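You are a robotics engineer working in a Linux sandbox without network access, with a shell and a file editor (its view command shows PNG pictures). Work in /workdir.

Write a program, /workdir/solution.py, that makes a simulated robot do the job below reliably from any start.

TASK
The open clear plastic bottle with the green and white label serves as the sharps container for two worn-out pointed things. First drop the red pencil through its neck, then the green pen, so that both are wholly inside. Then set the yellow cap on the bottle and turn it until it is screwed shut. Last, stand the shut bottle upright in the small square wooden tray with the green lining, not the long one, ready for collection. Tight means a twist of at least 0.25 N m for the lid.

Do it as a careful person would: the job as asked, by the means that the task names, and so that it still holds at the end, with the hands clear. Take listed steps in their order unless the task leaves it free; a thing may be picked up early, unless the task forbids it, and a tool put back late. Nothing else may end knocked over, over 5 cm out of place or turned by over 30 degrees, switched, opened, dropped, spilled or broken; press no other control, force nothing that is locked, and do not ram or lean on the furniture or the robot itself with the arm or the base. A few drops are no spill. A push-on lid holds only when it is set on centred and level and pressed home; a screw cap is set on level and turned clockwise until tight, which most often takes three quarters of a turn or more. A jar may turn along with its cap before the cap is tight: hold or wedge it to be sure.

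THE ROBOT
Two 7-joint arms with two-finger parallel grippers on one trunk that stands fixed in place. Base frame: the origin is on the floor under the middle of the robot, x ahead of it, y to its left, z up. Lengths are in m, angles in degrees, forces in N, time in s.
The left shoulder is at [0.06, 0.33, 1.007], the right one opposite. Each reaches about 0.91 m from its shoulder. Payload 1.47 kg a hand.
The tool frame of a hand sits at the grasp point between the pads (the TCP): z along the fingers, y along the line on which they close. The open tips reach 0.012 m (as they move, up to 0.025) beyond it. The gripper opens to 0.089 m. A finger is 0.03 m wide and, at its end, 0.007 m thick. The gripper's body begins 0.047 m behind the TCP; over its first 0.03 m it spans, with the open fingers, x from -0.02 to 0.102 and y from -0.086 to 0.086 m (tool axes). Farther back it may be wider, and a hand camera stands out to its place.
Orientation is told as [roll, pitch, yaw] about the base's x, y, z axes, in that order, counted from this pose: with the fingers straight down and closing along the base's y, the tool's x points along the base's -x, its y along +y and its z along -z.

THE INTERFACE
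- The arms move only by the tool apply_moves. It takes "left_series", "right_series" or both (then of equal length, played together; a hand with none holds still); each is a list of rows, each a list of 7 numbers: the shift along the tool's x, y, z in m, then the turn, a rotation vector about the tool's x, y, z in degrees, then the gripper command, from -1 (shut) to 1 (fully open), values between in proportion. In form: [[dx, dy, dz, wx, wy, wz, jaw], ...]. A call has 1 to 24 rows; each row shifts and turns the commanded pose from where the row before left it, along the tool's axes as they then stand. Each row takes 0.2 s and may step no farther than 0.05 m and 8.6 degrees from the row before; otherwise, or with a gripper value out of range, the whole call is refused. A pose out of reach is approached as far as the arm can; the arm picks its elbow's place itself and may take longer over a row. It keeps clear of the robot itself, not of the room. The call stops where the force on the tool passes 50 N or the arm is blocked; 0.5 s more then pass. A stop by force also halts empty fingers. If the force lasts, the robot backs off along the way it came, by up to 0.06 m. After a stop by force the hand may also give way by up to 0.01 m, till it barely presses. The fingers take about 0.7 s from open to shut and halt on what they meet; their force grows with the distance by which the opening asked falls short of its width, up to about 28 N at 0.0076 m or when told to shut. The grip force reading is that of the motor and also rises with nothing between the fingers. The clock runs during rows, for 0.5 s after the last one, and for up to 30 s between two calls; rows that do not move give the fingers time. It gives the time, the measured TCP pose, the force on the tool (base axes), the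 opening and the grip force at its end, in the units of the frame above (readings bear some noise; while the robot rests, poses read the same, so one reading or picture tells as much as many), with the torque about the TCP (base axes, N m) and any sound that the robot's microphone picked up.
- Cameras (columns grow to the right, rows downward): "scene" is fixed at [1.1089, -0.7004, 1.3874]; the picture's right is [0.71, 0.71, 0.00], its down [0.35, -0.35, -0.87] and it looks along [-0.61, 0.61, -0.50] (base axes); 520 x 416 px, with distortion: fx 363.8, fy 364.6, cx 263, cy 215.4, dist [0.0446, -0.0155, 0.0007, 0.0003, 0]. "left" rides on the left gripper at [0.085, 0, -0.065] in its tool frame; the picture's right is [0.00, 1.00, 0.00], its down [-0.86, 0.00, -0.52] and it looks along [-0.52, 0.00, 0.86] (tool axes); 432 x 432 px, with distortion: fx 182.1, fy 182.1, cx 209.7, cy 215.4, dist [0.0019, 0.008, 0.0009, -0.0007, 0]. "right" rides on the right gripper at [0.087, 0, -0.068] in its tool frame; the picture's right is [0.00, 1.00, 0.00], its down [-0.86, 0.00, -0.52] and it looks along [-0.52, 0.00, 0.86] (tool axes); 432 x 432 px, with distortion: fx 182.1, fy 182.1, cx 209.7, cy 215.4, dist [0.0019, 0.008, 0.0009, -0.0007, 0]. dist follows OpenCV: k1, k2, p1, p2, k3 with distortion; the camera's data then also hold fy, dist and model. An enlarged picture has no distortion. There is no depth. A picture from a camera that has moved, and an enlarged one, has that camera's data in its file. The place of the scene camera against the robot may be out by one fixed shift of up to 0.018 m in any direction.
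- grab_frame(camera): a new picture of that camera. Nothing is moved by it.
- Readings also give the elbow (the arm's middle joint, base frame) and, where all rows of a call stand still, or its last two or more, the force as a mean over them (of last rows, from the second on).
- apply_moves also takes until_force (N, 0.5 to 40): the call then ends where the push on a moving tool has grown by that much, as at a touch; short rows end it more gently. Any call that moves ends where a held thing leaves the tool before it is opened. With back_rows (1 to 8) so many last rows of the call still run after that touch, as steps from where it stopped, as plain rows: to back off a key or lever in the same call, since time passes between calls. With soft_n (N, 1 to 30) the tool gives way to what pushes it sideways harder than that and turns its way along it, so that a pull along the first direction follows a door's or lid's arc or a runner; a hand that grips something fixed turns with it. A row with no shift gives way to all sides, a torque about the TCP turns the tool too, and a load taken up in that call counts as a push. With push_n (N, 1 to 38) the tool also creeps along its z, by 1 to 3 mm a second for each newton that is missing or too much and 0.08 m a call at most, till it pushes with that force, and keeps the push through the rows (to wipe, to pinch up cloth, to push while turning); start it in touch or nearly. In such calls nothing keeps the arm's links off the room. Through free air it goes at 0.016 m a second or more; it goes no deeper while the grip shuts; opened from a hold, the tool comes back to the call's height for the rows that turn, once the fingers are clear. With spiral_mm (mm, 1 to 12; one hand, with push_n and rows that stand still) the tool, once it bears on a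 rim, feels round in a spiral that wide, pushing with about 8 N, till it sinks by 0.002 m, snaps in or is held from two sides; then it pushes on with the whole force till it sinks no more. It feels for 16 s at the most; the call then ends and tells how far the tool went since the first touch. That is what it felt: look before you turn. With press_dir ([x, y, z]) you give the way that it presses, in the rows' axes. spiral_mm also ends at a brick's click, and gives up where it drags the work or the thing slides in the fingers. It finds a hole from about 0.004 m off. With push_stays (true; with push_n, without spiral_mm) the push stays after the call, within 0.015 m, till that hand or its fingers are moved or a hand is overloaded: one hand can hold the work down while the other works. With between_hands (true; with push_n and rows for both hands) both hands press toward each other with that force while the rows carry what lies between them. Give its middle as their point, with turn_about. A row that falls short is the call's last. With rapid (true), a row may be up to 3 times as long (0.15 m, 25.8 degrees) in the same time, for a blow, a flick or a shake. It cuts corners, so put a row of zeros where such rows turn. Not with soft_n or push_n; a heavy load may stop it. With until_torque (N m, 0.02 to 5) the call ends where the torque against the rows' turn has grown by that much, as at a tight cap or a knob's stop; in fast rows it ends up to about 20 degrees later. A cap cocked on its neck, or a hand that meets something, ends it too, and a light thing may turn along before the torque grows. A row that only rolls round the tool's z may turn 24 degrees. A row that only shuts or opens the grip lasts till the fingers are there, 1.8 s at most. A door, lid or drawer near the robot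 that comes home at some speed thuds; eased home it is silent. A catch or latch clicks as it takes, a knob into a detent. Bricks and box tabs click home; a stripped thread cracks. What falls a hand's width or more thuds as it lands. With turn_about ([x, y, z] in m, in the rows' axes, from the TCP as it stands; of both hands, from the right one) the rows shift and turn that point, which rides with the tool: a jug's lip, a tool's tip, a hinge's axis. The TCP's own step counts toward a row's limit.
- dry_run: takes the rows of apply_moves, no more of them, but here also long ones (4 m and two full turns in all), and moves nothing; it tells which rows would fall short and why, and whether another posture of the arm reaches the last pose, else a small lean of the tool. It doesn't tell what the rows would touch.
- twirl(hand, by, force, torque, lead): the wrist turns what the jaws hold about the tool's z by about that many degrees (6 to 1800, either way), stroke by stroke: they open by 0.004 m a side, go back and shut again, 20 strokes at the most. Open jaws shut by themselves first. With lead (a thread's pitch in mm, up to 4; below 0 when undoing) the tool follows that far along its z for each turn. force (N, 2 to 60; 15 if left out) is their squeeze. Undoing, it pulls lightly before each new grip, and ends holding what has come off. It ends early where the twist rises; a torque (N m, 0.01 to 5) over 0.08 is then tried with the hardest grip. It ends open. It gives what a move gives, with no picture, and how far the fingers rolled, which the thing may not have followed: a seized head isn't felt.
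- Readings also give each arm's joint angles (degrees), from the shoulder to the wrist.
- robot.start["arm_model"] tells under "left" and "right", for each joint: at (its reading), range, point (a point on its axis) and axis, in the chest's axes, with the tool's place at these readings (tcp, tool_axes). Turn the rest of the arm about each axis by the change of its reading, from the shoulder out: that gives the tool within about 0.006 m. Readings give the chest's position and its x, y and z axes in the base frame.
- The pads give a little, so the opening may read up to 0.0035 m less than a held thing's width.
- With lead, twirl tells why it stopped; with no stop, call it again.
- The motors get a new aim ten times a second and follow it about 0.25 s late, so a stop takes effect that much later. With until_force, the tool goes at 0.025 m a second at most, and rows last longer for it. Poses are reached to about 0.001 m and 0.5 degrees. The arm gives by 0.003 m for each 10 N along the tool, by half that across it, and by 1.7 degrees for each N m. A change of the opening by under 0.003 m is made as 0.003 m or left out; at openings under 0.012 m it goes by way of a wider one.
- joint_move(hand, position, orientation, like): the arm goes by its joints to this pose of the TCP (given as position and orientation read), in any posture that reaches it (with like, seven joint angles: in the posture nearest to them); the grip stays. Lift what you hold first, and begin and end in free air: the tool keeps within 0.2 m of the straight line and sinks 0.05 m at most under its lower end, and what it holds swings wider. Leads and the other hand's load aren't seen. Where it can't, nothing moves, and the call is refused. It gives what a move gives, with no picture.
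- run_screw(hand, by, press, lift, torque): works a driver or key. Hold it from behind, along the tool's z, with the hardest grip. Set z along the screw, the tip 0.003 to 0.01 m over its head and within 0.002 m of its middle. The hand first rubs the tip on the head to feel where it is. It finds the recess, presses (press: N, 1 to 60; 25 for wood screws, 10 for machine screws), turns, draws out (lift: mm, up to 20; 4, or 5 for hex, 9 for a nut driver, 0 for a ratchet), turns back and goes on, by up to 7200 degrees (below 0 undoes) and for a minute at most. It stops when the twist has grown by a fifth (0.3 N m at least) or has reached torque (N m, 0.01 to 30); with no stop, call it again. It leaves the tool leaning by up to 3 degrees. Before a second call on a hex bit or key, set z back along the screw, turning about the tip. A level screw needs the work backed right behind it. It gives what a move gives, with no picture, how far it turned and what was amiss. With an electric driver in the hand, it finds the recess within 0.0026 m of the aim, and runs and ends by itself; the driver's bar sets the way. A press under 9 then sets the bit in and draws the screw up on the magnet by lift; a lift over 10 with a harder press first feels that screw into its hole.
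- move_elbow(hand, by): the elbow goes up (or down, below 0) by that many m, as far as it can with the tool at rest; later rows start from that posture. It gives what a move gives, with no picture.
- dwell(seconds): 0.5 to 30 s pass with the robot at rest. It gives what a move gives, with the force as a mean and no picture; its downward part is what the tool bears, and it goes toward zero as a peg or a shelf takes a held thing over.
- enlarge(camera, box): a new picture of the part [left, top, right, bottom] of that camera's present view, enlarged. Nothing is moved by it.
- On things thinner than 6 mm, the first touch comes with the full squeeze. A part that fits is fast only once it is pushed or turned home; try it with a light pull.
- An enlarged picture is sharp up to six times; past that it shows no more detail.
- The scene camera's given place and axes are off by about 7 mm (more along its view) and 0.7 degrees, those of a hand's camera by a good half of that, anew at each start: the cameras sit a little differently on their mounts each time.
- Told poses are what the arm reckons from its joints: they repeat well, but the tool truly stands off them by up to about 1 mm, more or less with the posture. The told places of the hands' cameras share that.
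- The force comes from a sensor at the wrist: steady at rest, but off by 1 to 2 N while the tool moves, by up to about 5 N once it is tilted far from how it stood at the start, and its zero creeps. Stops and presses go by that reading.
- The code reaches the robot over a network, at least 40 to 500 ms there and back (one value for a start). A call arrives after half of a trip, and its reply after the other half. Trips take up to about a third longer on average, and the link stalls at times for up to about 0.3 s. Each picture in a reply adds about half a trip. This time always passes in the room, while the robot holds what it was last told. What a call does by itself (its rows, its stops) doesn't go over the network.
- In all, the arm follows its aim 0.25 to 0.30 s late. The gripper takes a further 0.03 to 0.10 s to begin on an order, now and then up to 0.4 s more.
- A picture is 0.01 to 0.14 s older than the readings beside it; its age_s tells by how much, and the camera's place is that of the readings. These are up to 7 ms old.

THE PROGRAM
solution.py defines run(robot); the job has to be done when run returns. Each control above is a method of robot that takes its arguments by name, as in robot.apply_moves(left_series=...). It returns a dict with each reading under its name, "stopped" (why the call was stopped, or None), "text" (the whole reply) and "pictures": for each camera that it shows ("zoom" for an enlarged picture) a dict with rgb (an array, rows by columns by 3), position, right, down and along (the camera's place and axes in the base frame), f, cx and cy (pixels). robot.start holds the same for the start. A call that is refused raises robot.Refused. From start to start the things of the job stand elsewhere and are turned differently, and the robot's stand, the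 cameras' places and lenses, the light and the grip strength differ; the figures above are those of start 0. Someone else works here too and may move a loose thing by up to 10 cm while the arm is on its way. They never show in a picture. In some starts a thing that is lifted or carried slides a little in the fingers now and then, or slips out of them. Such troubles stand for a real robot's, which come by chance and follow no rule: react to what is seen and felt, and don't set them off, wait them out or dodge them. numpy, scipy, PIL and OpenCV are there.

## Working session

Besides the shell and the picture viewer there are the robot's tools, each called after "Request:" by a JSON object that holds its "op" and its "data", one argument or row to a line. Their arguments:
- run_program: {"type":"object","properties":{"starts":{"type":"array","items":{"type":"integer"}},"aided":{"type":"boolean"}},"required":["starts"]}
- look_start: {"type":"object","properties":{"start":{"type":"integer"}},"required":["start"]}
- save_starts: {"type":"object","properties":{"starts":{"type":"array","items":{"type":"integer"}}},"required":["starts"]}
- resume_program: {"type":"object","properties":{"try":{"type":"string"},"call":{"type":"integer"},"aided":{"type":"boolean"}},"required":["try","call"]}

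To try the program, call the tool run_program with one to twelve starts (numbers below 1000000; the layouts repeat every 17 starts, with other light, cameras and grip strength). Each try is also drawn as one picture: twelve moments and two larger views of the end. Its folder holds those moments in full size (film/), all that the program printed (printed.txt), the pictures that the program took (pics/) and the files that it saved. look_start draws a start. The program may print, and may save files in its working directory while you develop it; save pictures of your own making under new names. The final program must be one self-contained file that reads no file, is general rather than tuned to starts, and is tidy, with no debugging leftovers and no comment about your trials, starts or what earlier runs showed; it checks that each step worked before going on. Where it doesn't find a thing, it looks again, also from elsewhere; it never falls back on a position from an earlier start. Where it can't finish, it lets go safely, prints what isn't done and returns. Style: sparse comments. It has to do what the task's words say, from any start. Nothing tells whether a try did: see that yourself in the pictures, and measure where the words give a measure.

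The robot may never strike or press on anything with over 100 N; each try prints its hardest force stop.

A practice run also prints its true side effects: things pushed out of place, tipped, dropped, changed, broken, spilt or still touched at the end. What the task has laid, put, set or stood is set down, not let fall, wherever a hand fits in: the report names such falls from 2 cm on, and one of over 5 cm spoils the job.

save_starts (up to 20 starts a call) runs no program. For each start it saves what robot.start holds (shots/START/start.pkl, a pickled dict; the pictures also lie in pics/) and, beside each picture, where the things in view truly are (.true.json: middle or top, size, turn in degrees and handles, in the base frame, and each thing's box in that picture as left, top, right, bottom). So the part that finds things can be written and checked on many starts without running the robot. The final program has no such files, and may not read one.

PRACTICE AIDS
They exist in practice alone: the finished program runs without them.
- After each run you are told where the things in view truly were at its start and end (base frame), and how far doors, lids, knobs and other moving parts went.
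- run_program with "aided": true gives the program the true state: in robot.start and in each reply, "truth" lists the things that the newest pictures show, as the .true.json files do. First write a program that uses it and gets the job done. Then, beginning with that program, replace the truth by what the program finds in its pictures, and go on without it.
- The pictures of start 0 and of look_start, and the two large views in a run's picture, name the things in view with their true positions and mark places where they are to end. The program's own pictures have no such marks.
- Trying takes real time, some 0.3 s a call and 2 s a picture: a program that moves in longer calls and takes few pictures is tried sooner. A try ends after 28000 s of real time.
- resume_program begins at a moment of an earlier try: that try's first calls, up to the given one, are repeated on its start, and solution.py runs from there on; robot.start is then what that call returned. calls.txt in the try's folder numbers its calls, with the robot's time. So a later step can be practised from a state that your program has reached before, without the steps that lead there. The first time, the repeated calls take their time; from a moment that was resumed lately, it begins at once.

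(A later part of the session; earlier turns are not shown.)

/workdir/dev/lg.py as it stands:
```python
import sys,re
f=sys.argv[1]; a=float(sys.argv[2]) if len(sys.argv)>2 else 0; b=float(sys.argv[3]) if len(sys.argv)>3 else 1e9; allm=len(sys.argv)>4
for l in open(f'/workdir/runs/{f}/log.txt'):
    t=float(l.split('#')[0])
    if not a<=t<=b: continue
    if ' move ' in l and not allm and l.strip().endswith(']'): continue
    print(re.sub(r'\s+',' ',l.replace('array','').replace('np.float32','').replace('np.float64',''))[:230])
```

View /workdir/runs/012_start24/film.png

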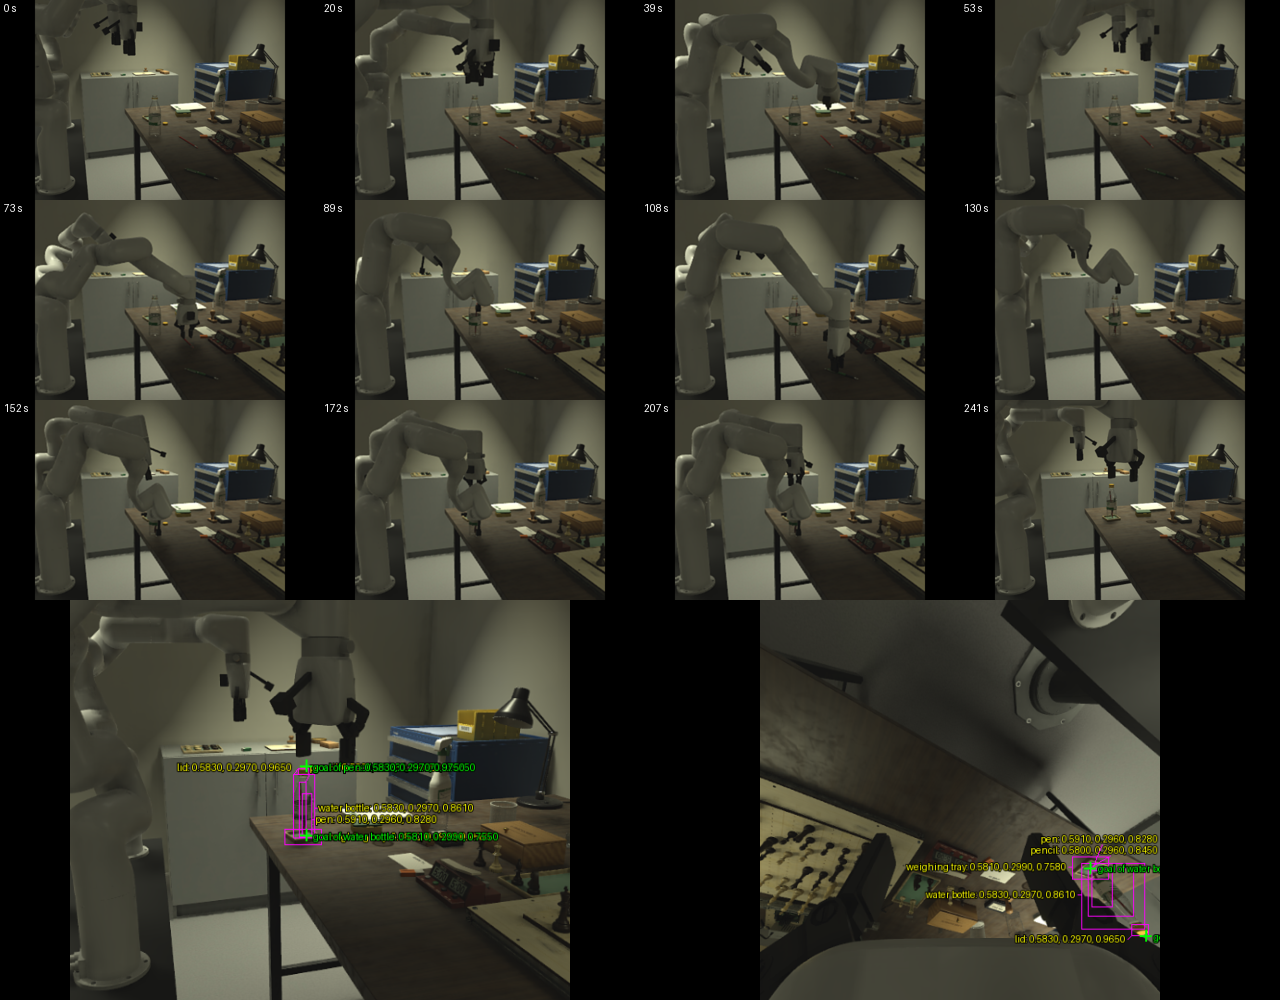

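```bash
cd /workdir && for s in 28 35 29; do echo == $s; python3 dev/lg.py 012_start$s 0 400 | grep -v -e 'near .* bottle' -e ' ring ' -e 'cap yaws' -e ' stick pen' | cut -c1-200; done
```

```text
== 28
2.5#5 survey [ 0.5703 -0.0501 0.9475] [0.2826 0. ] 
6.8#10 survey [ 0.5701 -0.0499 0.9475] [0.2817 0. ] 
6.8#10 relocate [ 0.5701 -0.0499 0.9475] [0.545 0.015 0.75 ] 4213 
28.8#19 calib right [ 0.3 0.7 -2.7] [ 0. -0.07 -0.07] cost 0.5 [ 0.5635 -0.0496 0.9475] [ 0.1 0.1 0. -0. -0.1 0. -0.1 0. -0.2] 
41.2#26 took neck 0.0257 [ 0.0001 -0.0005 0.0003 0.0686 0.1545 0.1279] [0.0, -0.5, 0.5] 
46.0#28 move right [0.542, 0.013, 0.958, 215.431, 9.778, 6.957] rows 10 miss [0.1, 0.0, 5.6, -0.0, 0.1, -0.1] j [162, -29, -116, 101, -32, 57, 21] stopped in row 10 (right hand): the force on the tool
46.0#28 set down 0.0006496383882591593 0.0261 [ 0.0001 0. 0.0006 -0.0419 0.0621 -0.0875] [0.0, -0.4, 0.5] 
65.4#40 calib left [-0.1 -3.3 -7.5] [0.26 0.18 0.18] cost 4.7 [0.5445 0.0142 0.9475] [ 0.1 0. -0. -0.2 -0.1 -0.2 0.2 0.1 0.4] 
81.5#49 took pencil 0.0059 [ 0.0005 -0.0007 0.0005 -0.0489 -0.2045 0.1954] [0.0, 0.0, 0.6] 
83.4#50 ['heard: thud'] 
83.4#50 move right [0.531, -0.067, 1.088, 80.396, 15.016, 88.739] rows 17 miss [102.7, 41.3, -42.2, 165.0, -7.6, -63.8] j [36, 22, -18, 83, 31, 63, -56] stopped in row 7 (right hand): the held thing l
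83.4#50 move left [0.416, 0.037, 1.104, -9.604, 45.355, -7.675] rows 17 miss [-0.2, -0.5, -0.5, 0.0, 0.0, 0.0] j [14, -33, 28, 140, -17, 32, -134] stopped in row 7 (right hand): the held thing left th
83.4#50 TROUBLE drop the pencil in stopped in row 7 (right hand): the held thing left the tool 
96.6#59 survey [0.5428 0.013 0.9475] [0.2625 0. ] 
100.6#64 survey [0.5431 0.013 0.9475] [0.2542 0. ] 
100.6#64 relocate [0.5431 0.013 0.9475] [ 0.515 -0.095 0.75 ] 5372 
116.0#71 took neck 0.0257 [ 0.0002 -0.0006 0.0004 0.0312 0.0206 0.1436] [-0.2, -0.4, 0.4] 
121.3#73 move right [0.512, -0.097, 0.958, 215.379, 9.784, 6.948] rows 10 miss [0.4, 0.9, 5.5, 0.1, 0.2, 0.3] j [59, 0, -33, 122, 2, 47, -10] stopped in row 10 (right hand): the force on the tool chan
121.3#73 set down 0.0005496383882590593 0.0257 [0.0004 0.0009 0.0005 0.1313 0.1711 0.2768] [0.1, -0.3, 0.8] 
145.4#89 took pencil 0.0069 [-0. 0.0001 0.0001 0.4962 -0.0005 -0.1 ] [-0.2, 0.0, 0.2] 
149.8#91 held 0.92 0.7037037037037037 [0.0948 0. 0.0212] [ 1. -0. 0.0035] 
155.1#94 held 0.81 0.7962962962962963 [ 0.0801 -0. 0.0214] [ 1. -0. -0.0029] 
155.1#94 inserted 0.00018914551370396993 [ 0.5158 -0.095 0.9475] [ 0.5151 -0.0947 0.9475] [ 0.5153 -0.0948 0.928 ] [ 0.5154 -0.0947 0.963 ] 
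156.9#95 ['heard: thud'] 
158.5#97 after 0.025429076 -0.014337946 
158.5#97 DONE drop the pencil in 
183.8#110 took pen 0.0119 [-0.0002 -0.0001 0.0004 0.1191 -0.4346 0.1057] [-0.4, -0.1, 0.2] 
187.6#112 held 0.7 0.7222222222222222 [ 0.0808 -0. 0.0193] [ 0.9999 -0. -0.0108] 
192.8#115 held 0.54 0.5925925925925926 [ 0.0833 -0. 0.0182] [ 1. 0. -0.0067] 
192.8#115 inserted 0.0005119419470244191 [ 0.5138 -0.0954 0.9475] [ 0.5139 -0.0949 0.9475] [ 0.5139 -0.0964 0.9152] [ 0.5137 -0.0964 0.963 ] 
194.7#116 ['heard: thud'] 
196.2#118 after 0.000786754 -0.09896455 
196.2#118 DONE drop the pen in 
216.3#131 hold 0.0601 [-0.1, -1.5, 1.7] 
231.4#138 near left cap 0.01 [0.6305 0.1205 0.75 ] [0.4891] 0.9333333333333333 0.0007161277239874092 
233.2#140 near left cap 0.01 [0.6302 0.1195 0.75 ] [0.5088] 1.0 0.000828330833319763 
238.7#144 took cap 0.0314 [ 0.0001 -0.0005 -0.0001 0.2779 0.4002 0.0993] [-0.2, 0.2, -0.1] 
238.7#145 held cap [-0.0002 -0.0006 0.0274] 1.0 0.0006932682617098317 [ 0.0004 -0.0003 0.0274] 
244.7#147 move left [0.519, -0.094, 0.979, 269.9, 0.0, 0.0] rows 10 miss [0.4, 1.0, 6.9, 0.0, -0.0, -0.2] j [18, 36, 38, 71, -22, 80, 144] stopped in row 9 (left hand): the force on the tool changed b
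244.7#147 seated 0.0040999999999999925 [ 0.0004 0.001 -0.0121] [-0.3, 0.2, 0.4] 
249.9#148 turn [ 0.5189 -0.0957 0.9799 269.8005 -0.0979 0.6003] 0.0105 [0.2, -0.1, 0.6] [0.0, -0.06, -0.02] 0.0314 stopped in row 3 (left hand): it sank and bears again, or is 
249.9#148 spiral 0.010499999999999954 [ 0.0002 -0.0017 -0.0185] stopped in row 3 (left hand): it sank and bears again, or is held from two sides; the commanded pose is now the measured one 
256.3#149 turn [ 0.5182 -0.095 0.9785 149.8987 -0.0088 0.583 ] 0.0119 [-2.6, 3.3, 3.8] [-0.09, 0.04, 0.03] 0.0314 
261.8#150 turn [ 0.5191 -0.0947 0.9771 30.001 0.0598 0.4964] 0.0133 [0.5, 2.8, 3.4] [0.01, 0.01, 0.02] 0.0314 
263.1#151 turn [ 0.5189 -0.0947 0.977 20.3005 -0.1144 0.5974] 0.0134 [-0.7, 1.2, 0.6] [0.0, 0.02, -0.19] 0.0314 stopped in row 4 (left hand): the torque grew by the amount 
264.1#152 turn [ 0.5195 -0.0946 0.977 18.0003 -0.0285 0.4113] 0.0134 [-0.3, 0.0, -0.4] [-0.05, 0.03, 0.2] 0.0314 
265.0#153 turn [ 0.5196 -0.0947 0.9769 14.8003 -0.0055 0.4123] 0.0135 [-0.5, -0.1, -0.4] [-0.05, -0.04, 0.26] 0.0314 
265.9#154 turn [ 0.5196 -0.0948 0.9769 11.6 -0.0804 0.3918] 0.0135 [-0.4, -0.1, -0.5] [-0.06, -0.03, 0.31] 0.0314 
266.9#155 turn [ 0.5196 -0.0948 0.9768 8.8 -0.0612 0.3953] 0.0136 [-0.4, -0.3, -0.1] [-0.02, -0.04, 0.36] 0.0314 
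276.1#159 DONE screw the cap on 
281.7#162 near left tray 0.01 [0.6405 0.1978 0.755 ] [0.5088] 1.0 0.0011130446695429403 
290.6#168 took neck 0.0307 [-0.0004 -0.0002 0.0003 -0.1117 -0.3089 0.2551] [-0.1, 0.2, -0.2] 
297.4#170 move left [0.638, 0.2, 0.963, 137.212, 8.806, -8.152] rows 9 miss [-0.9, -1.0, 5.4, -0.3, 0.4, 0.1] j [-39, 27, 60, 99, -22, 56, -17] stopped in row 9 (left hand): the force on the tool chan
297.4#170 set down 0.0004496383882589593 0.0307 [-0.0009 -0.001 0.0004 -0.2689 0.3768 0.11 ] [-0.5, 0.1, 0.0] 
303.1#175 DONE stand the bottle in the tray 
== 35
2.4#5 survey [ 0.5216 -0.059 0.9475] [0. 0.2191] 
20.1#14 calib left [-0.3 1.1 -0.1] [-0.03 -0.17 -0.13] cost 1.1 [ 0.5209 -0.0633 0.9475] [-0.1 -0. 0.1 0.2 -0. 0.1 -0.2 0.1 -0.3] 
37.3#24 took pencil 0.0068 [-0.0001 -0.0001 0.0005 0.0239 -0.1067 0.0928] [0.4, 0.2, 0.5] 
40.7#26 held 0.97 0.7777777777777778 [ 0.0913 -0. 0.0235] [1. 0. 0.0045] 
45.6#29 held 0.81 0.6111111111111112 [ 0.0892 -0. 0.0236] [1. 0. 0.0005] 
45.6#29 inserted 0.00023754623843430522 [ 0.5207 -0.0634 0.9475] [ 0.5209 -0.0633 0.9475] [ 0.521 -0.0637 0.9153] [ 0.521 -0.0634 0.963 ] 
47.1#30 ['heard: thud'] 
48.5#32 after 0.05978614 0.0077212197 
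48.5#32 DONE drop the pencil in 
71.9#45 took pen 0.012 [0.0006 0.0001 0.0005 0.2339 0.4167 0.0795] [-0.2, -0.1, 0.2] 
76.3#47 held 0.75 0.6296296296296297 [0.0905 0. 0.0221] [ 1. -0. 0.0044] 
81.4#50 held 0.6 0.5370370370370371 [0.0894 0. 0.0228] [ 1. -0. 0.0088] 
81.4#50 inserted -0.0011638701356946335 [ 0.5187 -0.0632 0.9475] [ 0.5215 -0.0637 0.9475] [ 0.5212 -0.0634 0.9129] [ 0.5213 -0.0636 0.963 ] 
82.7#51 ['heard: thud'] 
84.2#53 after -0.08289131 -0.1044369 
84.2#53 DONE drop the pen in 
102.3#66 hold 0.0592 [0.4, -0.1, -0.4] 
117.2#73 near left cap 0.01 [0.5791 0.1207 0.75 ] [0.5127] 1.0 0.000569706048724571 
118.8#75 near left cap 0.01 None [0.4833] 0.2222222222222222 0.005152299387523913 
118.8#76 near left cap 0.13 [0.5787 0.1219 0.75 ] [0.4848] 0.9777777777777777 0.0004557427674180759 
123.5#80 took cap 0.0312 [-0.0003 -0.0002 0.0002 0.1339 0.0473 -0.0881] [-0.4, -0.4, 0.3] 
123.5#81 held cap [-0.0011 -0.0006 0.0277] 1.0 0.00028738955114068223 [0. 0.0004 0.0277] 
129.4#83 move left [0.52, -0.061, 0.98, 298.2, 0.0, 0.0] rows 10 miss [0.2, -0.9, 2.3, 0.0, 0.0, -0.1] j [77, 37, -54, 78, 30, 80, 142] stopped in row 10 (left hand): the force on the tool changed by 
129.4#83 seated 0.00869999999999993 [ 0.0002 -0.0009 -0.0167] [0.3, -0.1, 0.8] 
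135.6#84 turn [ 0.5218 -0.0616 0.981 178.199 0.3904 -0.3124] 0.0097 [3.9, -2.5, 3.9] [0.02, -0.17, 0.04] 0.0308 
141.1#85 turn [ 0.5194 -0.0633 0.9795 58.2 0.17 -0.1054] 0.0112 [0.7, -2.7, 3.7] [-0.11, -0.04, 0.03] 0.0308 
142.3#86 turn [ 0.5191 -0.0636 0.9794 48.6997 0.2914 -0.1229] 0.0113 [0.7, -0.4, 0.7] [0.03, 0.0, -0.18] 0.0308 stopped in row 4 (left hand): the torque grew by the amount 
143.1#87 turn [ 0.5194 -0.0633 0.9794 46.6 0.1453 -0.1374] 0.0113 [0.4, -1.1, 0.3] [0.1, 0.0, 0.22] 0.0308 
143.9#88 turn [ 0.5194 -0.0632 0.9794 43.5 0.1377 -0.1451] 0.0113 [0.1, -0.3, 0.6] [-0.01, 0.03, 0.26] 0.0308 
144.8#89 turn [ 0.5194 -0.0632 0.9793 40.3 0.1294 -0.1525] 0.0114 [0.0, -0.7, 0.5] [0.06, 0.04, 0.33] 0.0308 
145.6#90 turn [ 0.5194 -0.0633 0.9793 37.3998 0.2009 -0.0981] 0.0114 [-0.4, -0.1, 0.0] [0.01, -0.04, 0.38] 0.0308 
153.9#94 DONE screw the cap on 
158.7#97 near left tray 0.01 [0.476 0.3457 0.755 ] [0.4848] 1.0 0.0007448766120171657 
166.9#103 took neck 0.0308 [ 0.0002 0.0002 0.0009 0.1098 -0.2652 -0.0034] [-0.1, -0.5, 0.6] 
174.0#105 move left [0.473, 0.348, 0.963, 139.57, 9.134, -7.782] rows 9 miss [0.1, -0.1, 6.0, -0.0, 0.3, 0.2] j [19, -18, -23, 136, 1, 52, -45] stopped in row 9 (left hand): the force on the tool chan
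174.0#105 set down 0.0010496383882588932 0.0308 [ 0.0001 -0.0001 0.001 -0.0378 0.2628 0.1539] [-0.3, -0.8, 0.8] 
178.3#110 DONE stand the bottle in the tray 
== 29
2.3#5 survey [0.6181 0.0197 0.9475] [0.2472 0. ] 
8.0#10 survey [0.6181 0.0197 0.9475] [0.2177 0. 0.2458 0. ] 
34.2#23 calib left [-2.2 -4.8 -2.2] [0.22 0.01 0.08] cost 4.4 [0.6108 0.0189 0.9475] [ 0.1 -0. -0.1 -0.2 -0. -0.1 0.1 0. 0.2] 
47.3#29 TROUBLE drop the pencil in the pencil was no longer where it had been seen 
69.3#39 survey [0.6124 0.0228 0.9475] [0.1167 0.1827] 
97.4#52 took pencil 0.0068 [ 0. 0.0003 0. -0.3285 0.0701 -0.1228] [-0.1, -0.1, 0.3] 
100.8#54 held 0.93 0.7222222222222222 [0.0964 0. 0.0221] [ 1. -0. 0.0007] 
106.6#57 held 0.78 0.7037037037037037 [0.0851 0. 0.0219] [ 1. -0. 0.0028] 
106.6#57 inserted -7.532746134697454e-05 [0.609 0.02 0.9475] [0.6104 0.0193 0.9475] [0.6103 0.0192 0.9242] [0.6103 0.0191 0.963 ] 
108.3#58 ['heard: thud'] 
110.7#60 after 0.044185568 0.032553364 
110.7#60 DONE drop the pencil in 
138.6#73 took pen 0.012 [-0.0004 -0.0001 -0.0008 -0.2345 0.0082 0.0997] [0.3, -0.4, 0.9] 
142.3#75 held 0.67 0.6111111111111112 [0.0874 0. 0.018 ] [ 0.9999 -0. -0.0127] 
148.0#78 held 0.58 0.5 [0.0904 0. 0.0163] [ 0.9995 -0. -0.0307] 
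148.0#78 inserted -0.0009514425798137216 [0.6102 0.0194 0.9475] [0.6107 0.0192 0.9475] [0.6106 0.0175 0.909 ] [0.6108 0.0183 0.963 ] 
149.9#79 ['heard: thud'] 
151.6#81 after -0.10938185 -0.120298065 
151.6#81 DONE drop the pen in 
171.5#94 hold 0.0616 [0.7, 0.6, 4.9] 
186.5#101 near left cap 0.01 [0.6788 0.119 0.75 ] [0.5108] 0.9777777777777777 0.0005459858615843283 
188.7#103 near left cap 0.01 [0.6794 0.1188 0.75 ] [0.5071] 1.0 0.000474223029690205 
194.6#107 took cap 0.0312 [ 0.0003 -0.0003 0.0004 0.1645 0.6041 -0.1874] [0.1, 0.0, 0.1] 
194.6#108 held cap [ 0. -0.0001 0.0279] 1.0 0.000244461787306989 [ 0.0004 -0.0006 0.0279] 
200.0#110 move left [0.611, 0.02, 0.98, 271.201, 0.0, 0.0] rows 10 miss [1.0, -0.2, 10.8, -0.2, 0.1, -0.1] j [29, 34, 1, 67, 0, 80, 120] stopped in row 7 (left hand): the force on the tool changed by 
200.0#110 seated 0.00019999999999997797 [ 0.001 -0.0002 -0.0082] [0.0, -0.3, 0.8] 
203.6#111 turn [ 0.6115 0.0193 0.9841 271.2002 0.1042 -0.1979] 0.0068 [0.8, -1.0, 1.0] [0.05, 0.03, 0.02] 0.0312 stopped in row 3 (left hand): it sank and bears again, or is 
203.6#111 spiral 0.006800000000000028 [ 0.0004 -0.0009 -0.0148] stopped in row 3 (left hand): it sank and bears again, or is held from two sides; the commanded pose is now the measured one 
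209.2#112 turn [ 0.6112 0.0195 0.983 151.1002 -0.2234 0.0091] 0.0079 [-1.8, 1.2, 4.1] [0.0, 0.28, 0.03] 0.0312 
214.8#113 turn [ 0.6119 0.0206 0.9814 31.2 -0.1554 0.2566] 0.0095 [0.8, 0.6, 3.8] [0.31, 0.27, 0.04] 0.0312 
216.3#114 turn [ 0.6117 0.0206 0.9813 21.5997 -0.2402 0.3351] 0.0096 [0.4, -0.4, 1.3] [0.14, 0.06, -0.19] 0.0312 stopped in row 4 (left hand): the torque grew by the amount 
217.4#115 turn [ 0.612 0.0207 0.9813 19.3997 -0.2272 0.3441] 0.0096 [0.4, -0.8, 0.3] [0.05, 0.0, 0.21] 0.0312 
218.4#116 turn [ 0.6121 0.0207 0.9813 16.2997 -0.2082 0.3559] 0.0096 [0.5, -0.8, 0.1] [0.01, 0.06, 0.26] 0.0312 
219.4#117 turn [ 0.6122 0.0207 0.9812 13.1997 -0.1887 0.3666] 0.0097 [0.0, -1.4, 0.0] [0.07, 0.0, 0.3] 0.0312 
220.5#118 turn [ 0.6122 0.0206 0.9812 10.3997 -0.1706 0.3754] 0.0097 [0.1, -1.0, 0.2] [0.03, 0.01, 0.37] 0.0312 
221.5#119 turn [ 0.6122 0.0205 0.9812 7.3997 -0.1507 0.3838] 0.0097 [-0.2, -1.1, 0.3] [0.08, -0.04, 0.42] 0.0312 
230.4#123 DONE screw the cap on 
237.1#126 near left tray 0.01 [0.7052 0.2013 0.755 ] [0.5071] 1.0 0.0008457436061333237 
247.6#132 took neck 0.0312 [ 0.0005 0.0005 0.0003 -0.0247 0.1758 -0.1409] [0.0, -0.4, -0.3] 
253.3#134 move left [0.702, 0.202, 0.963, 168.714, 11.768, -2.348] rows 8 miss [0.1, 0.7, 5.4, -0.1, 0.0, 0.2] j [0, 28, 15, 83, -9, 58, 5] stopped in row 8 (left hand): the force on the tool changed 
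253.3#134 set down 0.0004496383882589593 0.0312 [ 0.0001 0.0007 0.0004 -0.093 0.0351 0.1741] [0.2, -0.6, -0.1] 
260.5#139 DONE stand the bottle in the tray 
```

Request:
{"op": "run_program", "data": {
  "starts": [42,43,44,46,47,48,49,50,51,53,54,55]
}}

```text
start 42: the program ran to its end; ended at 146 s after 84 calls; force stops 0; side effects: none; picture: runs/013_start42/film.png
truly, at the start (base frame, m): pencil middle [0.534, -0.012, 0.754], turned 57.0 degrees; water bottle middle [0.68, -0.008, 0.856], turned -171.0 degrees; pen middle [0.581, -0.126, 0.755], turned -173.0 degrees; weighing tray top [0.572, 0.337, 0.755], turned 30.0 degrees
truly, at the end (base frame, m): pencil middle [0.534, -0.012, 0.754], turned 57.0 degrees; water bottle middle [0.68, -0.008, 0.856], turned -171.0 degrees; pen middle [0.581, -0.126, 0.755], turned -173.0 degrees; weighing tray top [0.572, 0.337, 0.755], turned 30.0 degrees; weighing tray middle [0.572, 0.337, 0.758], turned 30.0 degrees
truly, parts that move: clock rocker turns from -6 (shut) to 6 (open) degrees: -6 at the start, -6 to -6 on the way, -6 at the end; clock reset button slides from 0 (shut) to 3 (open) mm: -0 at the start, -0 to -0 on the way, -0 at the end; clock power switch slides from 0 (shut) to 14 (open) mm: 14 at the start, 14 to 14 on the way, 14 at the end; clock start button slides from 0 (shut) to 3 (open) mm: -0 at the start, -0 to -0 on the way, -0 at the end; clock minutes button slides from 0 (shut) to 3 (open) mm: -0 at the start, -0 to -0 on the way, -0 at the end; battery lid turns from 0 (shut) to 88 (open) degrees: -0 at the start, -0 to -0 on the way, -0 at the end
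Could not drop the pencil in: the right arm could not reach its place.
Could not drop the pencil in: the right arm could not reach its place.
Could not drop the pencil in: the right arm could not reach its place.
Could not drop the pencil in: the right arm could not reach its place.
Could not drop the pencil in: the right arm could not reach its place.
Could not drop the pencil in: the right arm could not reach its place.
Not done: drop the pencil in, drop the pen in, screw the cap on, stand the bottle in the tray.

start 43: the program ran to its end; ended at 235 s after 136 calls; force stops 0; side effects: none; picture: runs/013_start43/film.png
truly, at the start (base frame, m): pencil middle [0.549, -0.186, 0.754], turned -129.0 degrees; water bottle middle [0.575, 0.104, 0.856], turned 174.0 degrees; pen middle [0.53, -0.091, 0.755], turned -178.0 degrees; weighing tray top [0.546, 0.302, 0.755], turned -109.0 degrees
truly, at the end (base frame, m): pencil middle [0.548, 0.298, 0.844], turned -28.0 degrees; water bottle middle [0.547, 0.301, 0.861], turned 174.0 degrees; pen middle [0.546, 0.306, 0.826], turned -167.0 degrees; weighing tray top [0.546, 0.302, 0.755], turned -109.0 degrees; lid middle [0.547, 0.301, 0.965], turned 8.0 degrees; weighing tray middle [0.546, 0.302, 0.758], turned -109.0 degrees
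truly, parts that move: clock rocker turns from -6 (shut) to 6 (open) degrees: -6 at the start, -6 to -6 on the way, -6 at the end; clock start button slides from 0 (shut) to 3 (open) mm: -0 at the start, -0 to -0 on the way, -0 at the end; clock minutes button slides from 0 (shut) to 3 (open) mm: -0 at the start, -0 to -0 on the way, -0 at the end; clock reset button slides from 0 (shut) to 3 (open) mm: -0 at the start, -0 to -0 on the way, -0 at the end; battery lid turns from 0 (shut) to 88 (open) degrees: -0 at the start, -0 to -0 on the way, -0 at the end; clock power switch slides from 0 (shut) to 14 (open) mm: 14 at the start, 14 to 14 on the way, 14 at the end; kitchen scale tare button slides from 0 (shut) to 2 (open) mm: -0 at the start, -0 to -0 on the way, -0 at the end; ink pad lid turns from 0 (shut) to 130 (open) degrees: -0 at the start, -0 to -0 on the way, -0 at the end

start 44: the program ran to its end; ended at 221 s after 127 calls; force stops 0; side effects: none; picture: runs/013_start44/film.png
truly, at the start (base frame, m): pencil middle [0.668, -0.166, 0.754], turned 86.0 degrees; water bottle middle [0.551, -0.07, 0.856], turned 99.0 degrees; pen middle [0.524, -0.321, 0.755], turned -17.0 degrees; weighing tray top [0.64, 0.351, 0.755], turned 76.0 degrees
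truly, at the end (base frame, m): pencil middle [0.644, 0.347, 0.845], turned 171.0 degrees; water bottle middle [0.642, 0.351, 0.861], turned 99.0 degrees; pen middle [0.647, 0.355, 0.828], turned 172.0 degrees; weighing tray top [0.64, 0.351, 0.755], turned 76.0 degrees; lid middle [0.642, 0.351, 0.965], turned 8.0 degrees; weighing tray middle [0.64, 0.351, 0.758], turned 76.0 degrees
truly, parts that move: clock rocker turns from -6 (shut) to 6 (open) degrees: -6 at the start, -6 to -6 on the way, -6 at the end; clock start button slides from 0 (shut) to 3 (open) mm: -0 at the start, -0 to -0 on the way, -0 at the end; clock minutes button slides from 0 (shut) to 3 (open) mm: -0 at the start, -0 to -0 on the way, -0 at the end; clock reset button slides from 0 (shut) to 3 (open) mm: -0 at the start, -0 to -0 on the way, -0 at the end; clock power switch slides from 0 (shut) to 14 (open) mm: 14 at the start, 14 to 14 on the way, 14 at the end; battery lid turns from 0 (shut) to 88 (open) degrees: -0 at the start, -0 to -0 on the way, -0 at the end; battery lid catch slides from 0 (shut) to 9 (open) mm: 0 at the start, 0 to 0 on the way, 0 at the end; kitchen scale tare button slides from 0 (shut) to 2 (open) mm: -0 at the start, -0 to -0 on the way, -0 at the end
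Could not drop the pen in: the pen was no longer where it had been seen.

start 46: the program ran to its end; ended at 221 s after 110 calls; force stops 0; side effects: none; picture: runs/013_start46/film.png
truly, at the start (base frame, m): pencil middle [0.601, -0.116, 0.754], turned -105.0 degrees; water bottle middle [0.612, 0.02, 0.856], turned -101.0 degrees; pen middle [0.723, -0.114, 0.755], turned 86.0 degrees; weighing tray top [0.705, 0.202, 0.755], turned -175.0 degrees
truly, at the end (base frame, m): pencil middle [0.707, 0.196, 0.845], turned 89.0 degrees; water bottle middle [0.707, 0.202, 0.861], turned -101.0 degrees; pen middle [0.703, 0.207, 0.828], turned -13.0 degrees; weighing tray top [0.705, 0.202, 0.755], turned -175.0 degrees; lid middle [0.707, 0.202, 0.965], turned 8.0 degrees
truly, parts that move: clock rocker turns from -6 (shut) to 6 (open) degrees: -6 at the start, -6 to -6 on the way, -6 at the end; battery lid turns from 0 (shut) to 88 (open) degrees: -0 at the start, -0 to -0 on the way, -0 at the end; clock minutes button slides from 0 (shut) to 3 (open) mm: -0 at the start, -0 to -0 on the way, -0 at the end; clock start button slides from 0 (shut) to 3 (open) mm: -0 at the start, -0 to -0 on the way, -0 at the end; clock reset button slides from 0 (shut) to 3 (open) mm: -0 at the start, -0 to -0 on the way, -0 at the end; battery lid catch slides from 0 (shut) to 9 (open) mm: 0 at the start, 0 to 0 on the way, 0 at the end; ink pad lid turns from 0 (shut) to 130 (open) degrees: -0 at the start, -0 to -0 on the way, -0 at the end; kitchen scale tare button slides from 0 (shut) to 2 (open) mm: -0 at the start, -0 to -0 on the way, -0 at the end

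start 47: the program ran to its end; ended at 230 s after 142 calls; force stops 0; side effects: none; picture: runs/013_start47/film.png
truly, at the start (base frame, m): pencil middle [0.514, -0.29, 0.754], turned -77.0 degrees; water bottle middle [0.613, -0.138, 0.856], turned -178.0 degrees; pen middle [0.659, -0.353, 0.755], turned -37.0 degrees; weighing tray top [0.595, 0.368, 0.755], turned 167.0 degrees
truly, at the end (base frame, m): pencil middle [0.591, 0.372, 0.845], turned -41.0 degrees; water bottle middle [0.593, 0.366, 0.861], turned -179.0 degrees; pen middle [0.601, 0.366, 0.829], turned -151.0 degrees; weighing tray top [0.595, 0.368, 0.755], turned 167.0 degrees; lid middle [0.593, 0.366, 0.965], turned 8.0 degrees; weighing tray middle [0.595, 0.368, 0.758], turned 167.0 degrees
truly, parts that move: clock rocker turns from -6 (shut) to 6 (open) degrees: -6 at the start, -6 to -6 on the way, -6 at the end; clock minutes button slides from 0 (shut) to 3 (open) mm: -0 at the start, -0 to -0 on the way, -0 at the end; clock start button slides from 0 (shut) to 3 (open) mm: -0 at the start, -0 to -0 on the way, -0 at the end; clock power switch slides from 0 (shut) to 14 (open) mm: 14 at the start, 14 to 14 on the way, 14 at the end; battery lid turns from 0 (shut) to 88 (open) degrees: -0 at the start, -0 to -0 on the way, -0 at the end; battery lid catch slides from 0 (shut) to 9 (open) mm: 0 at the start, 0 to 0 on the way, 0 at the end; clock reset button slides from 0 (shut) to 3 (open) mm: -0 at the start, -0 to -0 on the way, -0 at the end; kitchen scale tare button slides from 0 (shut) to 2 (open) mm: -0 at the start, -0 to -0 on the way, -0 at the end

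start 48: the program ran to its end; ended at 278 s after 133 calls; force stops 0; side effects: none; picture: runs/013_start48/film.png
truly, at the start (base frame, m): pencil middle [0.553, -0.075, 0.754], turned -108.0 degrees; water bottle middle [0.732, 0.171, 0.856], turned 126.0 degrees; pen middle [0.623, -0.323, 0.755], turned -102.0 degrees; weighing tray top [0.651, 0.315, 0.755], turned 118.0 degrees
truly, at the end (base frame, m): pencil middle [0.644, 0.313, 0.845], turned -60.0 degrees; water bottle middle [0.651, 0.314, 0.861], turned 127.0 degrees; pen middle [0.654, 0.311, 0.827], turned 122.0 degrees; weighing tray top [0.651, 0.315, 0.755], turned 118.0 degrees; lid middle [0.651, 0.314, 0.965], turned 10.0 degrees
truly, parts that move: clock rocker turns from -6 (shut) to 6 (open) degrees: -6 at the start, -6 to -6 on the way, -6 at the end; clock reset button slides from 0 (shut) to 3 (open) mm: -0 at the start, -0 to -0 on the way, -0 at the end; clock power switch slides from 0 (shut) to 14 (open) mm: 14 at the start, 14 to 14 on the way, 14 at the end; clock start button slides from 0 (shut) to 3 (open) mm: -0 at the start, -0 to -0 on the way, -0 at the end; ink pad lid turns from 0 (shut) to 130 (open) degrees: -0 at the start, -0 to -0 on the way, -0 at the end; clock minutes button slides from 0 (shut) to 3 (open) mm: -0 at the start, -0 to -0 on the way, -0 at the end; battery lid turns from 0 (shut) to 88 (open) degrees: -0 at the start, -0 to -0 on the way, -0 at the end; battery lid catch slides from 0 (shut) to 9 (open) mm: 0 at the start, 0 to 0 on the way, 0 at the end

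start 49: the program ran to its end; ended at 239 s after 131 calls; force stops 0; side effects: none; picture: runs/013_start49/film.png
truly, at the start (base frame, m): pencil middle [0.631, -0.108, 0.754], turned 12.0 degrees; water bottle middle [0.646, 0.097, 0.856], turned -17.0 degrees; pen middle [0.623, -0.297, 0.755], turned -44.0 degrees; weighing tray top [0.552, 0.428, 0.755], turned 121.0 degrees
truly, at the end (base frame, m): pencil middle [0.56, 0.426, 0.845], turned 149.0 degrees; water bottle middle [0.555, 0.427, 0.861], turned -19.0 degrees; pen middle [0.545, 0.43, 0.828], turned -66.0 degrees; weighing tray top [0.552, 0.428, 0.755], turned 121.0 degrees; lid middle [0.555, 0.427, 0.965], turned 10.0 degrees; weighing tray middle [0.552, 0.428, 0.758], turned 121.0 degrees
truly, parts that move: clock rocker turns from -6 (shut) to 6 (open) degrees: -6 at the start, -6 to -6 on the way, -6 at the end; clock minutes button slides from 0 (shut) to 3 (open) mm: -0 at the start, -0 to -0 on the way, -0 at the end; clock start button slides from 0 (shut) to 3 (open) mm: -0 at the start, -0 to -0 on the way, -0 at the end; clock reset button slides from 0 (shut) to 3 (open) mm: -0 at the start, -0 to -0 on the way, -0 at the end; ink pad lid turns from 0 (shut) to 130 (open) degrees: -0 at the start, -0 to -0 on the way, -0 at the end; kitchen scale tare button slides from 0 (shut) to 2 (open) mm: -0 at the start, -0 to -0 on the way, -0 at the end; clock power switch slides from 0 (shut) to 14 (open) mm: 14 at the start, 14 to 14 on the way, 14 at the end; battery lid turns from 0 (shut) to 88 (open) degrees: -0 at the start, -0 to -0 on the way, -0 at the end

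start 50: the program ran to its end; ended at 251 s after 146 calls; force stops 0; side effects: none; picture: runs/013_start50/film.png
truly, at the start (base frame, m): pencil middle [0.684, -0.268, 0.754], turned 76.0 degrees; water bottle middle [0.598, 0.025, 0.856], turned 36.0 degrees; pen middle [0.546, -0.123, 0.755], turned 51.0 degrees; weighing tray top [0.621, 0.209, 0.755], turned -105.0 degrees
truly, at the end (base frame, m): pencil middle [0.619, 0.216, 0.845], turned -104.0 degrees; water bottle middle [0.622, 0.21, 0.861], turned 38.0 degrees; pen middle [0.627, 0.216, 0.829], turned -103.0 degrees; weighing tray top [0.621, 0.209, 0.755], turned -105.0 degrees; lid middle [0.622, 0.21, 0.965], turned 10.0 degrees
truly, parts that move: clock rocker turns from -6 (shut) to 6 (open) degrees: -6 at the start, -6 to -6 on the way, -6 at the end; clock minutes button slides from 0 (shut) to 3 (open) mm: -0 at the start, -0 to -0 on the way, -0 at the end; clock start button slides from 0 (shut) to 3 (open) mm: -0 at the start, -0 to -0 on the way, -0 at the end; battery lid turns from 0 (shut) to 88 (open) degrees: -0 at the start, -0 to -0 on the way, -0 at the end; clock reset button slides from 0 (shut) to 3 (open) mm: -0 at the start, -0 to -0 on the way, -0 at the end; clock power switch slides from 0 (shut) to 14 (open) mm: 14 at the start, 14 to 14 on the way, 14 at the end; ink pad lid turns from 0 (shut) to 130 (open) degrees: -0 at the start, -0 to -0 on the way, -0 at the end; kitchen scale tare button slides from 0 (shut) to 2 (open) mm: -0 at the start, -0 to -0 on the way, -0 at the end
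Could not drop the pen in: the pen was no longer where it had been seen.

start 51: the program ran to its end; ended at 268 s after 153 calls; force stops 0; side effects: pencil on the floor; pencil was dropped, not set down; picture: runs/013_start51/film.png
truly, at the start (base frame, m): pencil middle [0.446, -0.298, 0.754], turned 65.0 degrees; water bottle middle [0.489, 0.134, 0.856], turned 25.0 degrees; pen middle [0.603, -0.491, 0.755], turned 164.0 degrees; weighing tray top [0.626, 0.301, 0.755], turned -93.0 degrees
truly, at the end (base frame, m): pencil middle [0.238, -0.286, 0.004], turned -174.0 degrees; water bottle middle [0.489, 0.134, 0.856], turned 25.0 degrees; pen middle [0.603, -0.491, 0.755], turned 164.0 degrees; weighing tray top [0.626, 0.301, 0.755], turned -93.0 degrees; weighing tray middle [0.626, 0.301, 0.758], turned -93.0 degrees
truly, parts that move: clock rocker turns from -6 (shut) to 6 (open) degrees: -6 at the start, -6 to -6 on the way, -6 at the end; clock start button slides from 0 (shut) to 3 (open) mm: -0 at the start, -0 to -0 on the way, -0 at the end; clock minutes button slides from 0 (shut) to 3 (open) mm: -0 at the start, -0 to -0 on the way, -0 at the end; clock reset button slides from 0 (shut) to 3 (open) mm: -0 at the start, -0 to -0 on the way, -0 at the end; clock power switch slides from 0 (shut) to 14 (open) mm: 14 at the start, 14 to 14 on the way, 14 at the end; battery lid catch slides from 0 (shut) to 9 (open) mm: 0 at the start, 0 to 0 on the way, 0 at the end; battery lid turns from 0 (shut) to 88 (open) degrees: -0 at the start, -0 to -0 on the way, -0 at the end
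Could not drop the pencil in: stopped in row 5 (right hand): the held thing left the tool.
Could not drop the pencil in: the pencil was not found.
Could not drop the pencil in: the pencil was not found.
Could not drop the pencil in: the pencil was not found.
Could not drop the pencil in: the pencil was not found.
Could not drop the pencil in: the pencil was not found.
Not done: drop the pencil in, drop the pen in, screw the cap on, stand the bottle in the tray.

start 53: the program did not end by itself; ended at 15426 s after 15747 calls; force stops 0; side effects: pencil is still touched; picture: runs/013_start53/film.png
truly, at the start (base frame, m): pencil middle [0.618, 0.032, 0.754], turned -151.0 degrees; water bottle middle [0.636, -0.135, 0.856], turned -13.0 degrees; pen middle [0.615, -0.325, 0.755], turned 104.0 degrees; weighing tray top [0.586, 0.314, 0.755], turned 156.0 degrees
truly, at the end (base frame, m): pencil middle [0.606, 0.056, 0.831], turned -122.0 degrees; water bottle middle [0.636, -0.135, 0.856], turned -13.0 degrees; pen middle [0.615, -0.325, 0.755], turned 104.0 degrees; weighing tray top [0.586, 0.314, 0.755], turned 156.0 degrees; lid middle [0.63, 0.12, 0.756], turned -90.0 degrees; score card middle [0.81, -0.04, 0.75], turned -86.0 degrees; eraser middle [0.765, -0.135, 0.756], turned -15.0 degrees; weighing tray middle [0.586, 0.314, 0.758], turned 156.0 degrees; sponge middle [0.8, 0.265, 0.766]; clock minutes button middle [0.771, -0.209, 0.771], slid to -0.0 (shut 0.0, open 0.003); rubber stamp middle [0.92, 0.09, 0.789], turned -80.0 degrees; clock start button middle [0.771, -0.248, 0.771], slid to -0.0 (shut 0.0, open 0.003); clock reset button middle [0.771, -0.287, 0.771], slid to -0.0 (shut 0.0, open 0.003);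 clock rocker middle [0.819, -0.27, 0.813], turned to -6.0 degrees (shut -6.0, open 6.0); ink pad lid middle [0.989, 0.095, 0.769], turned to -0.0 degrees (shut 0.0, open 130.0); ink pad middle [0.989, 0.095, 0.757], turned -90.0 degrees
truly, parts that move: clock rocker turns from -6 (shut) to 6 (open) degrees: -6 at the start, -6 to -6 on the way, -6 at the end; clock minutes button slides from 0 (shut) to 3 (open) mm: -0 at the start, -0 to -0 on the way, -0 at the end; clock start button slides from 0 (shut) to 3 (open) mm: -0 at the start, -0 to -0 on the way, -0 at the end; clock reset button slides from 0 (shut) to 3 (open) mm: -0 at the start, -0 to -0 on the way, -0 at the end; battery lid turns from 0 (shut) to 88 (open) degrees: -0 at the start, -0 to -0 on the way, -0 at the end; battery lid catch slides from 0 (shut) to 9 (open) mm: 0 at the start, 0 to 0 on the way, 0 at the end; clock power switch slides from 0 (shut) to 14 (open) mm: 14 at the start, 14 to 14 on the way, 14 at the end; ink pad lid turns from 0 (shut) to 130 (open) degrees: -0 at the start, -0 to -0 on the way, -0 at the end
Could not drop the pencil in: the right arm could not reach its place.
Could not drop the pencil in: the right arm could not reach its place.
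Could not drop the pencil in: the right arm could not reach its place.
Could not drop the pencil in: the right arm could not reach its place.

start 54: the program ran to its end; ended at 263 s after 134 calls; force stops 0; side effects: none; picture: runs/013_start54/film.png
truly, at the start (base frame, m): pencil middle [0.453, -0.109, 0.754], turned 94.0 degrees; water bottle middle [0.671, 0.021, 0.856], turned -33.0 degrees; pen middle [0.511, -0.358, 0.755], turned 167.0 degrees; weighing tray top [0.622, 0.256, 0.755], turned 2.0 degrees
truly, at the end (base frame, m): pencil middle [0.622, 0.259, 0.845], turned -92.0 degrees; water bottle middle [0.623, 0.254, 0.861], turned -30.0 degrees; pen middle [0.615, 0.248, 0.828], turned 3.0 degrees; weighing tray top [0.622, 0.256, 0.755], turned 2.0 degrees; lid middle [0.623, 0.254, 0.965], turned 5.0 degrees
truly, parts that move: clock rocker turns from -6 (shut) to 6 (open) degrees: -6 at the start, -6 to -6 on the way, -6 at the end; clock minutes button slides from 0 (shut) to 3 (open) mm: -0 at the start, -0 to -0 on the way, -0 at the end; clock start button slides from 0 (shut) to 3 (open) mm: -0 at the start, -0 to -0 on the way, -0 at the end; clock reset button slides from 0 (shut) to 3 (open) mm: -0 at the start, -0 to -0 on the way, -0 at the end; clock power switch slides from 0 (shut) to 14 (open) mm: 14 at the start, 14 to 14 on the way, 14 at the end; ink pad lid turns from 0 (shut) to 130 (open) degrees: -0 at the start, -0 to -0 on the way, -0 at the end; battery lid turns from 0 (shut) to 88 (open) degrees: -0 at the start, -0 to -0 on the way, -0 at the end; battery lid catch slides from 0 (shut) to 9 (open) mm: 0 at the start, 0 to 0 on the way, 0 at the end

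start 55: the program ran to its end; ended at 208 s after 141 calls; force stops 0; side effects: none; picture: runs/013_start55/film.png
truly, at the start (base frame, m): pencil middle [0.636, -0.103, 0.754], turned 36.0 degrees; water bottle middle [0.536, 0.136, 0.856], turned 36.0 degrees; pen middle [0.523, -0.178, 0.755], turned 100.0 degrees; weighing tray top [0.521, 0.304, 0.755], turned 10.0 degrees
truly, at the end (base frame, m): pencil middle [0.636, -0.103, 0.754], turned 36.0 degrees; water bottle middle [0.536, 0.136, 0.856], turned 36.0 degrees; pen middle [0.523, -0.178, 0.755], turned 100.0 degrees; weighing tray top [0.521, 0.304, 0.755], turned 10.0 degrees; weighing tray middle [0.521, 0.304, 0.758], turned 10.0 degrees
truly, parts that move: clock rocker turns from -6 (shut) to 6 (open) degrees: -6 at the start, -6 to -6 on the way, -6 at the end; clock start button slides from 0 (shut) to 3 (open) mm: -0 at the start, -0 to -0 on the way, -0 at the end; clock minutes button slides from 0 (shut) to 3 (open) mm: -0 at the start, -0 to -0 on the way, -0 at the end; clock reset button slides from 0 (shut) to 3 (open) mm: -0 at the start, -0 to -0 on the way, -0 at the end; kitchen scale tare button slides from 0 (shut) to 2 (open) mm: -0 at the start, -0 to -0 on the way, -0 at the end; ink pad lid turns from 0 (shut) to 130 (open) degrees: -0 at the start, -0 to -0 on the way, -0 at the end
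Could not drop the pencil in: the bottle was no longer where it had been seen.
Could not drop the pencil in: the bottle was no longer where it had been seen.
Could not drop the pencil in: the bottle was no longer where it had been seen.
Could not drop the pencil in: the bottle was no longer where it had been seen.
Could not drop the pencil in: the bottle was no longer where it had been seen.
Could not drop the pencil in: the bottle was no longer where it had been seen.
Not done: drop the pencil in, drop the pen in, screw the cap on, stand the bottle in the tray.
```

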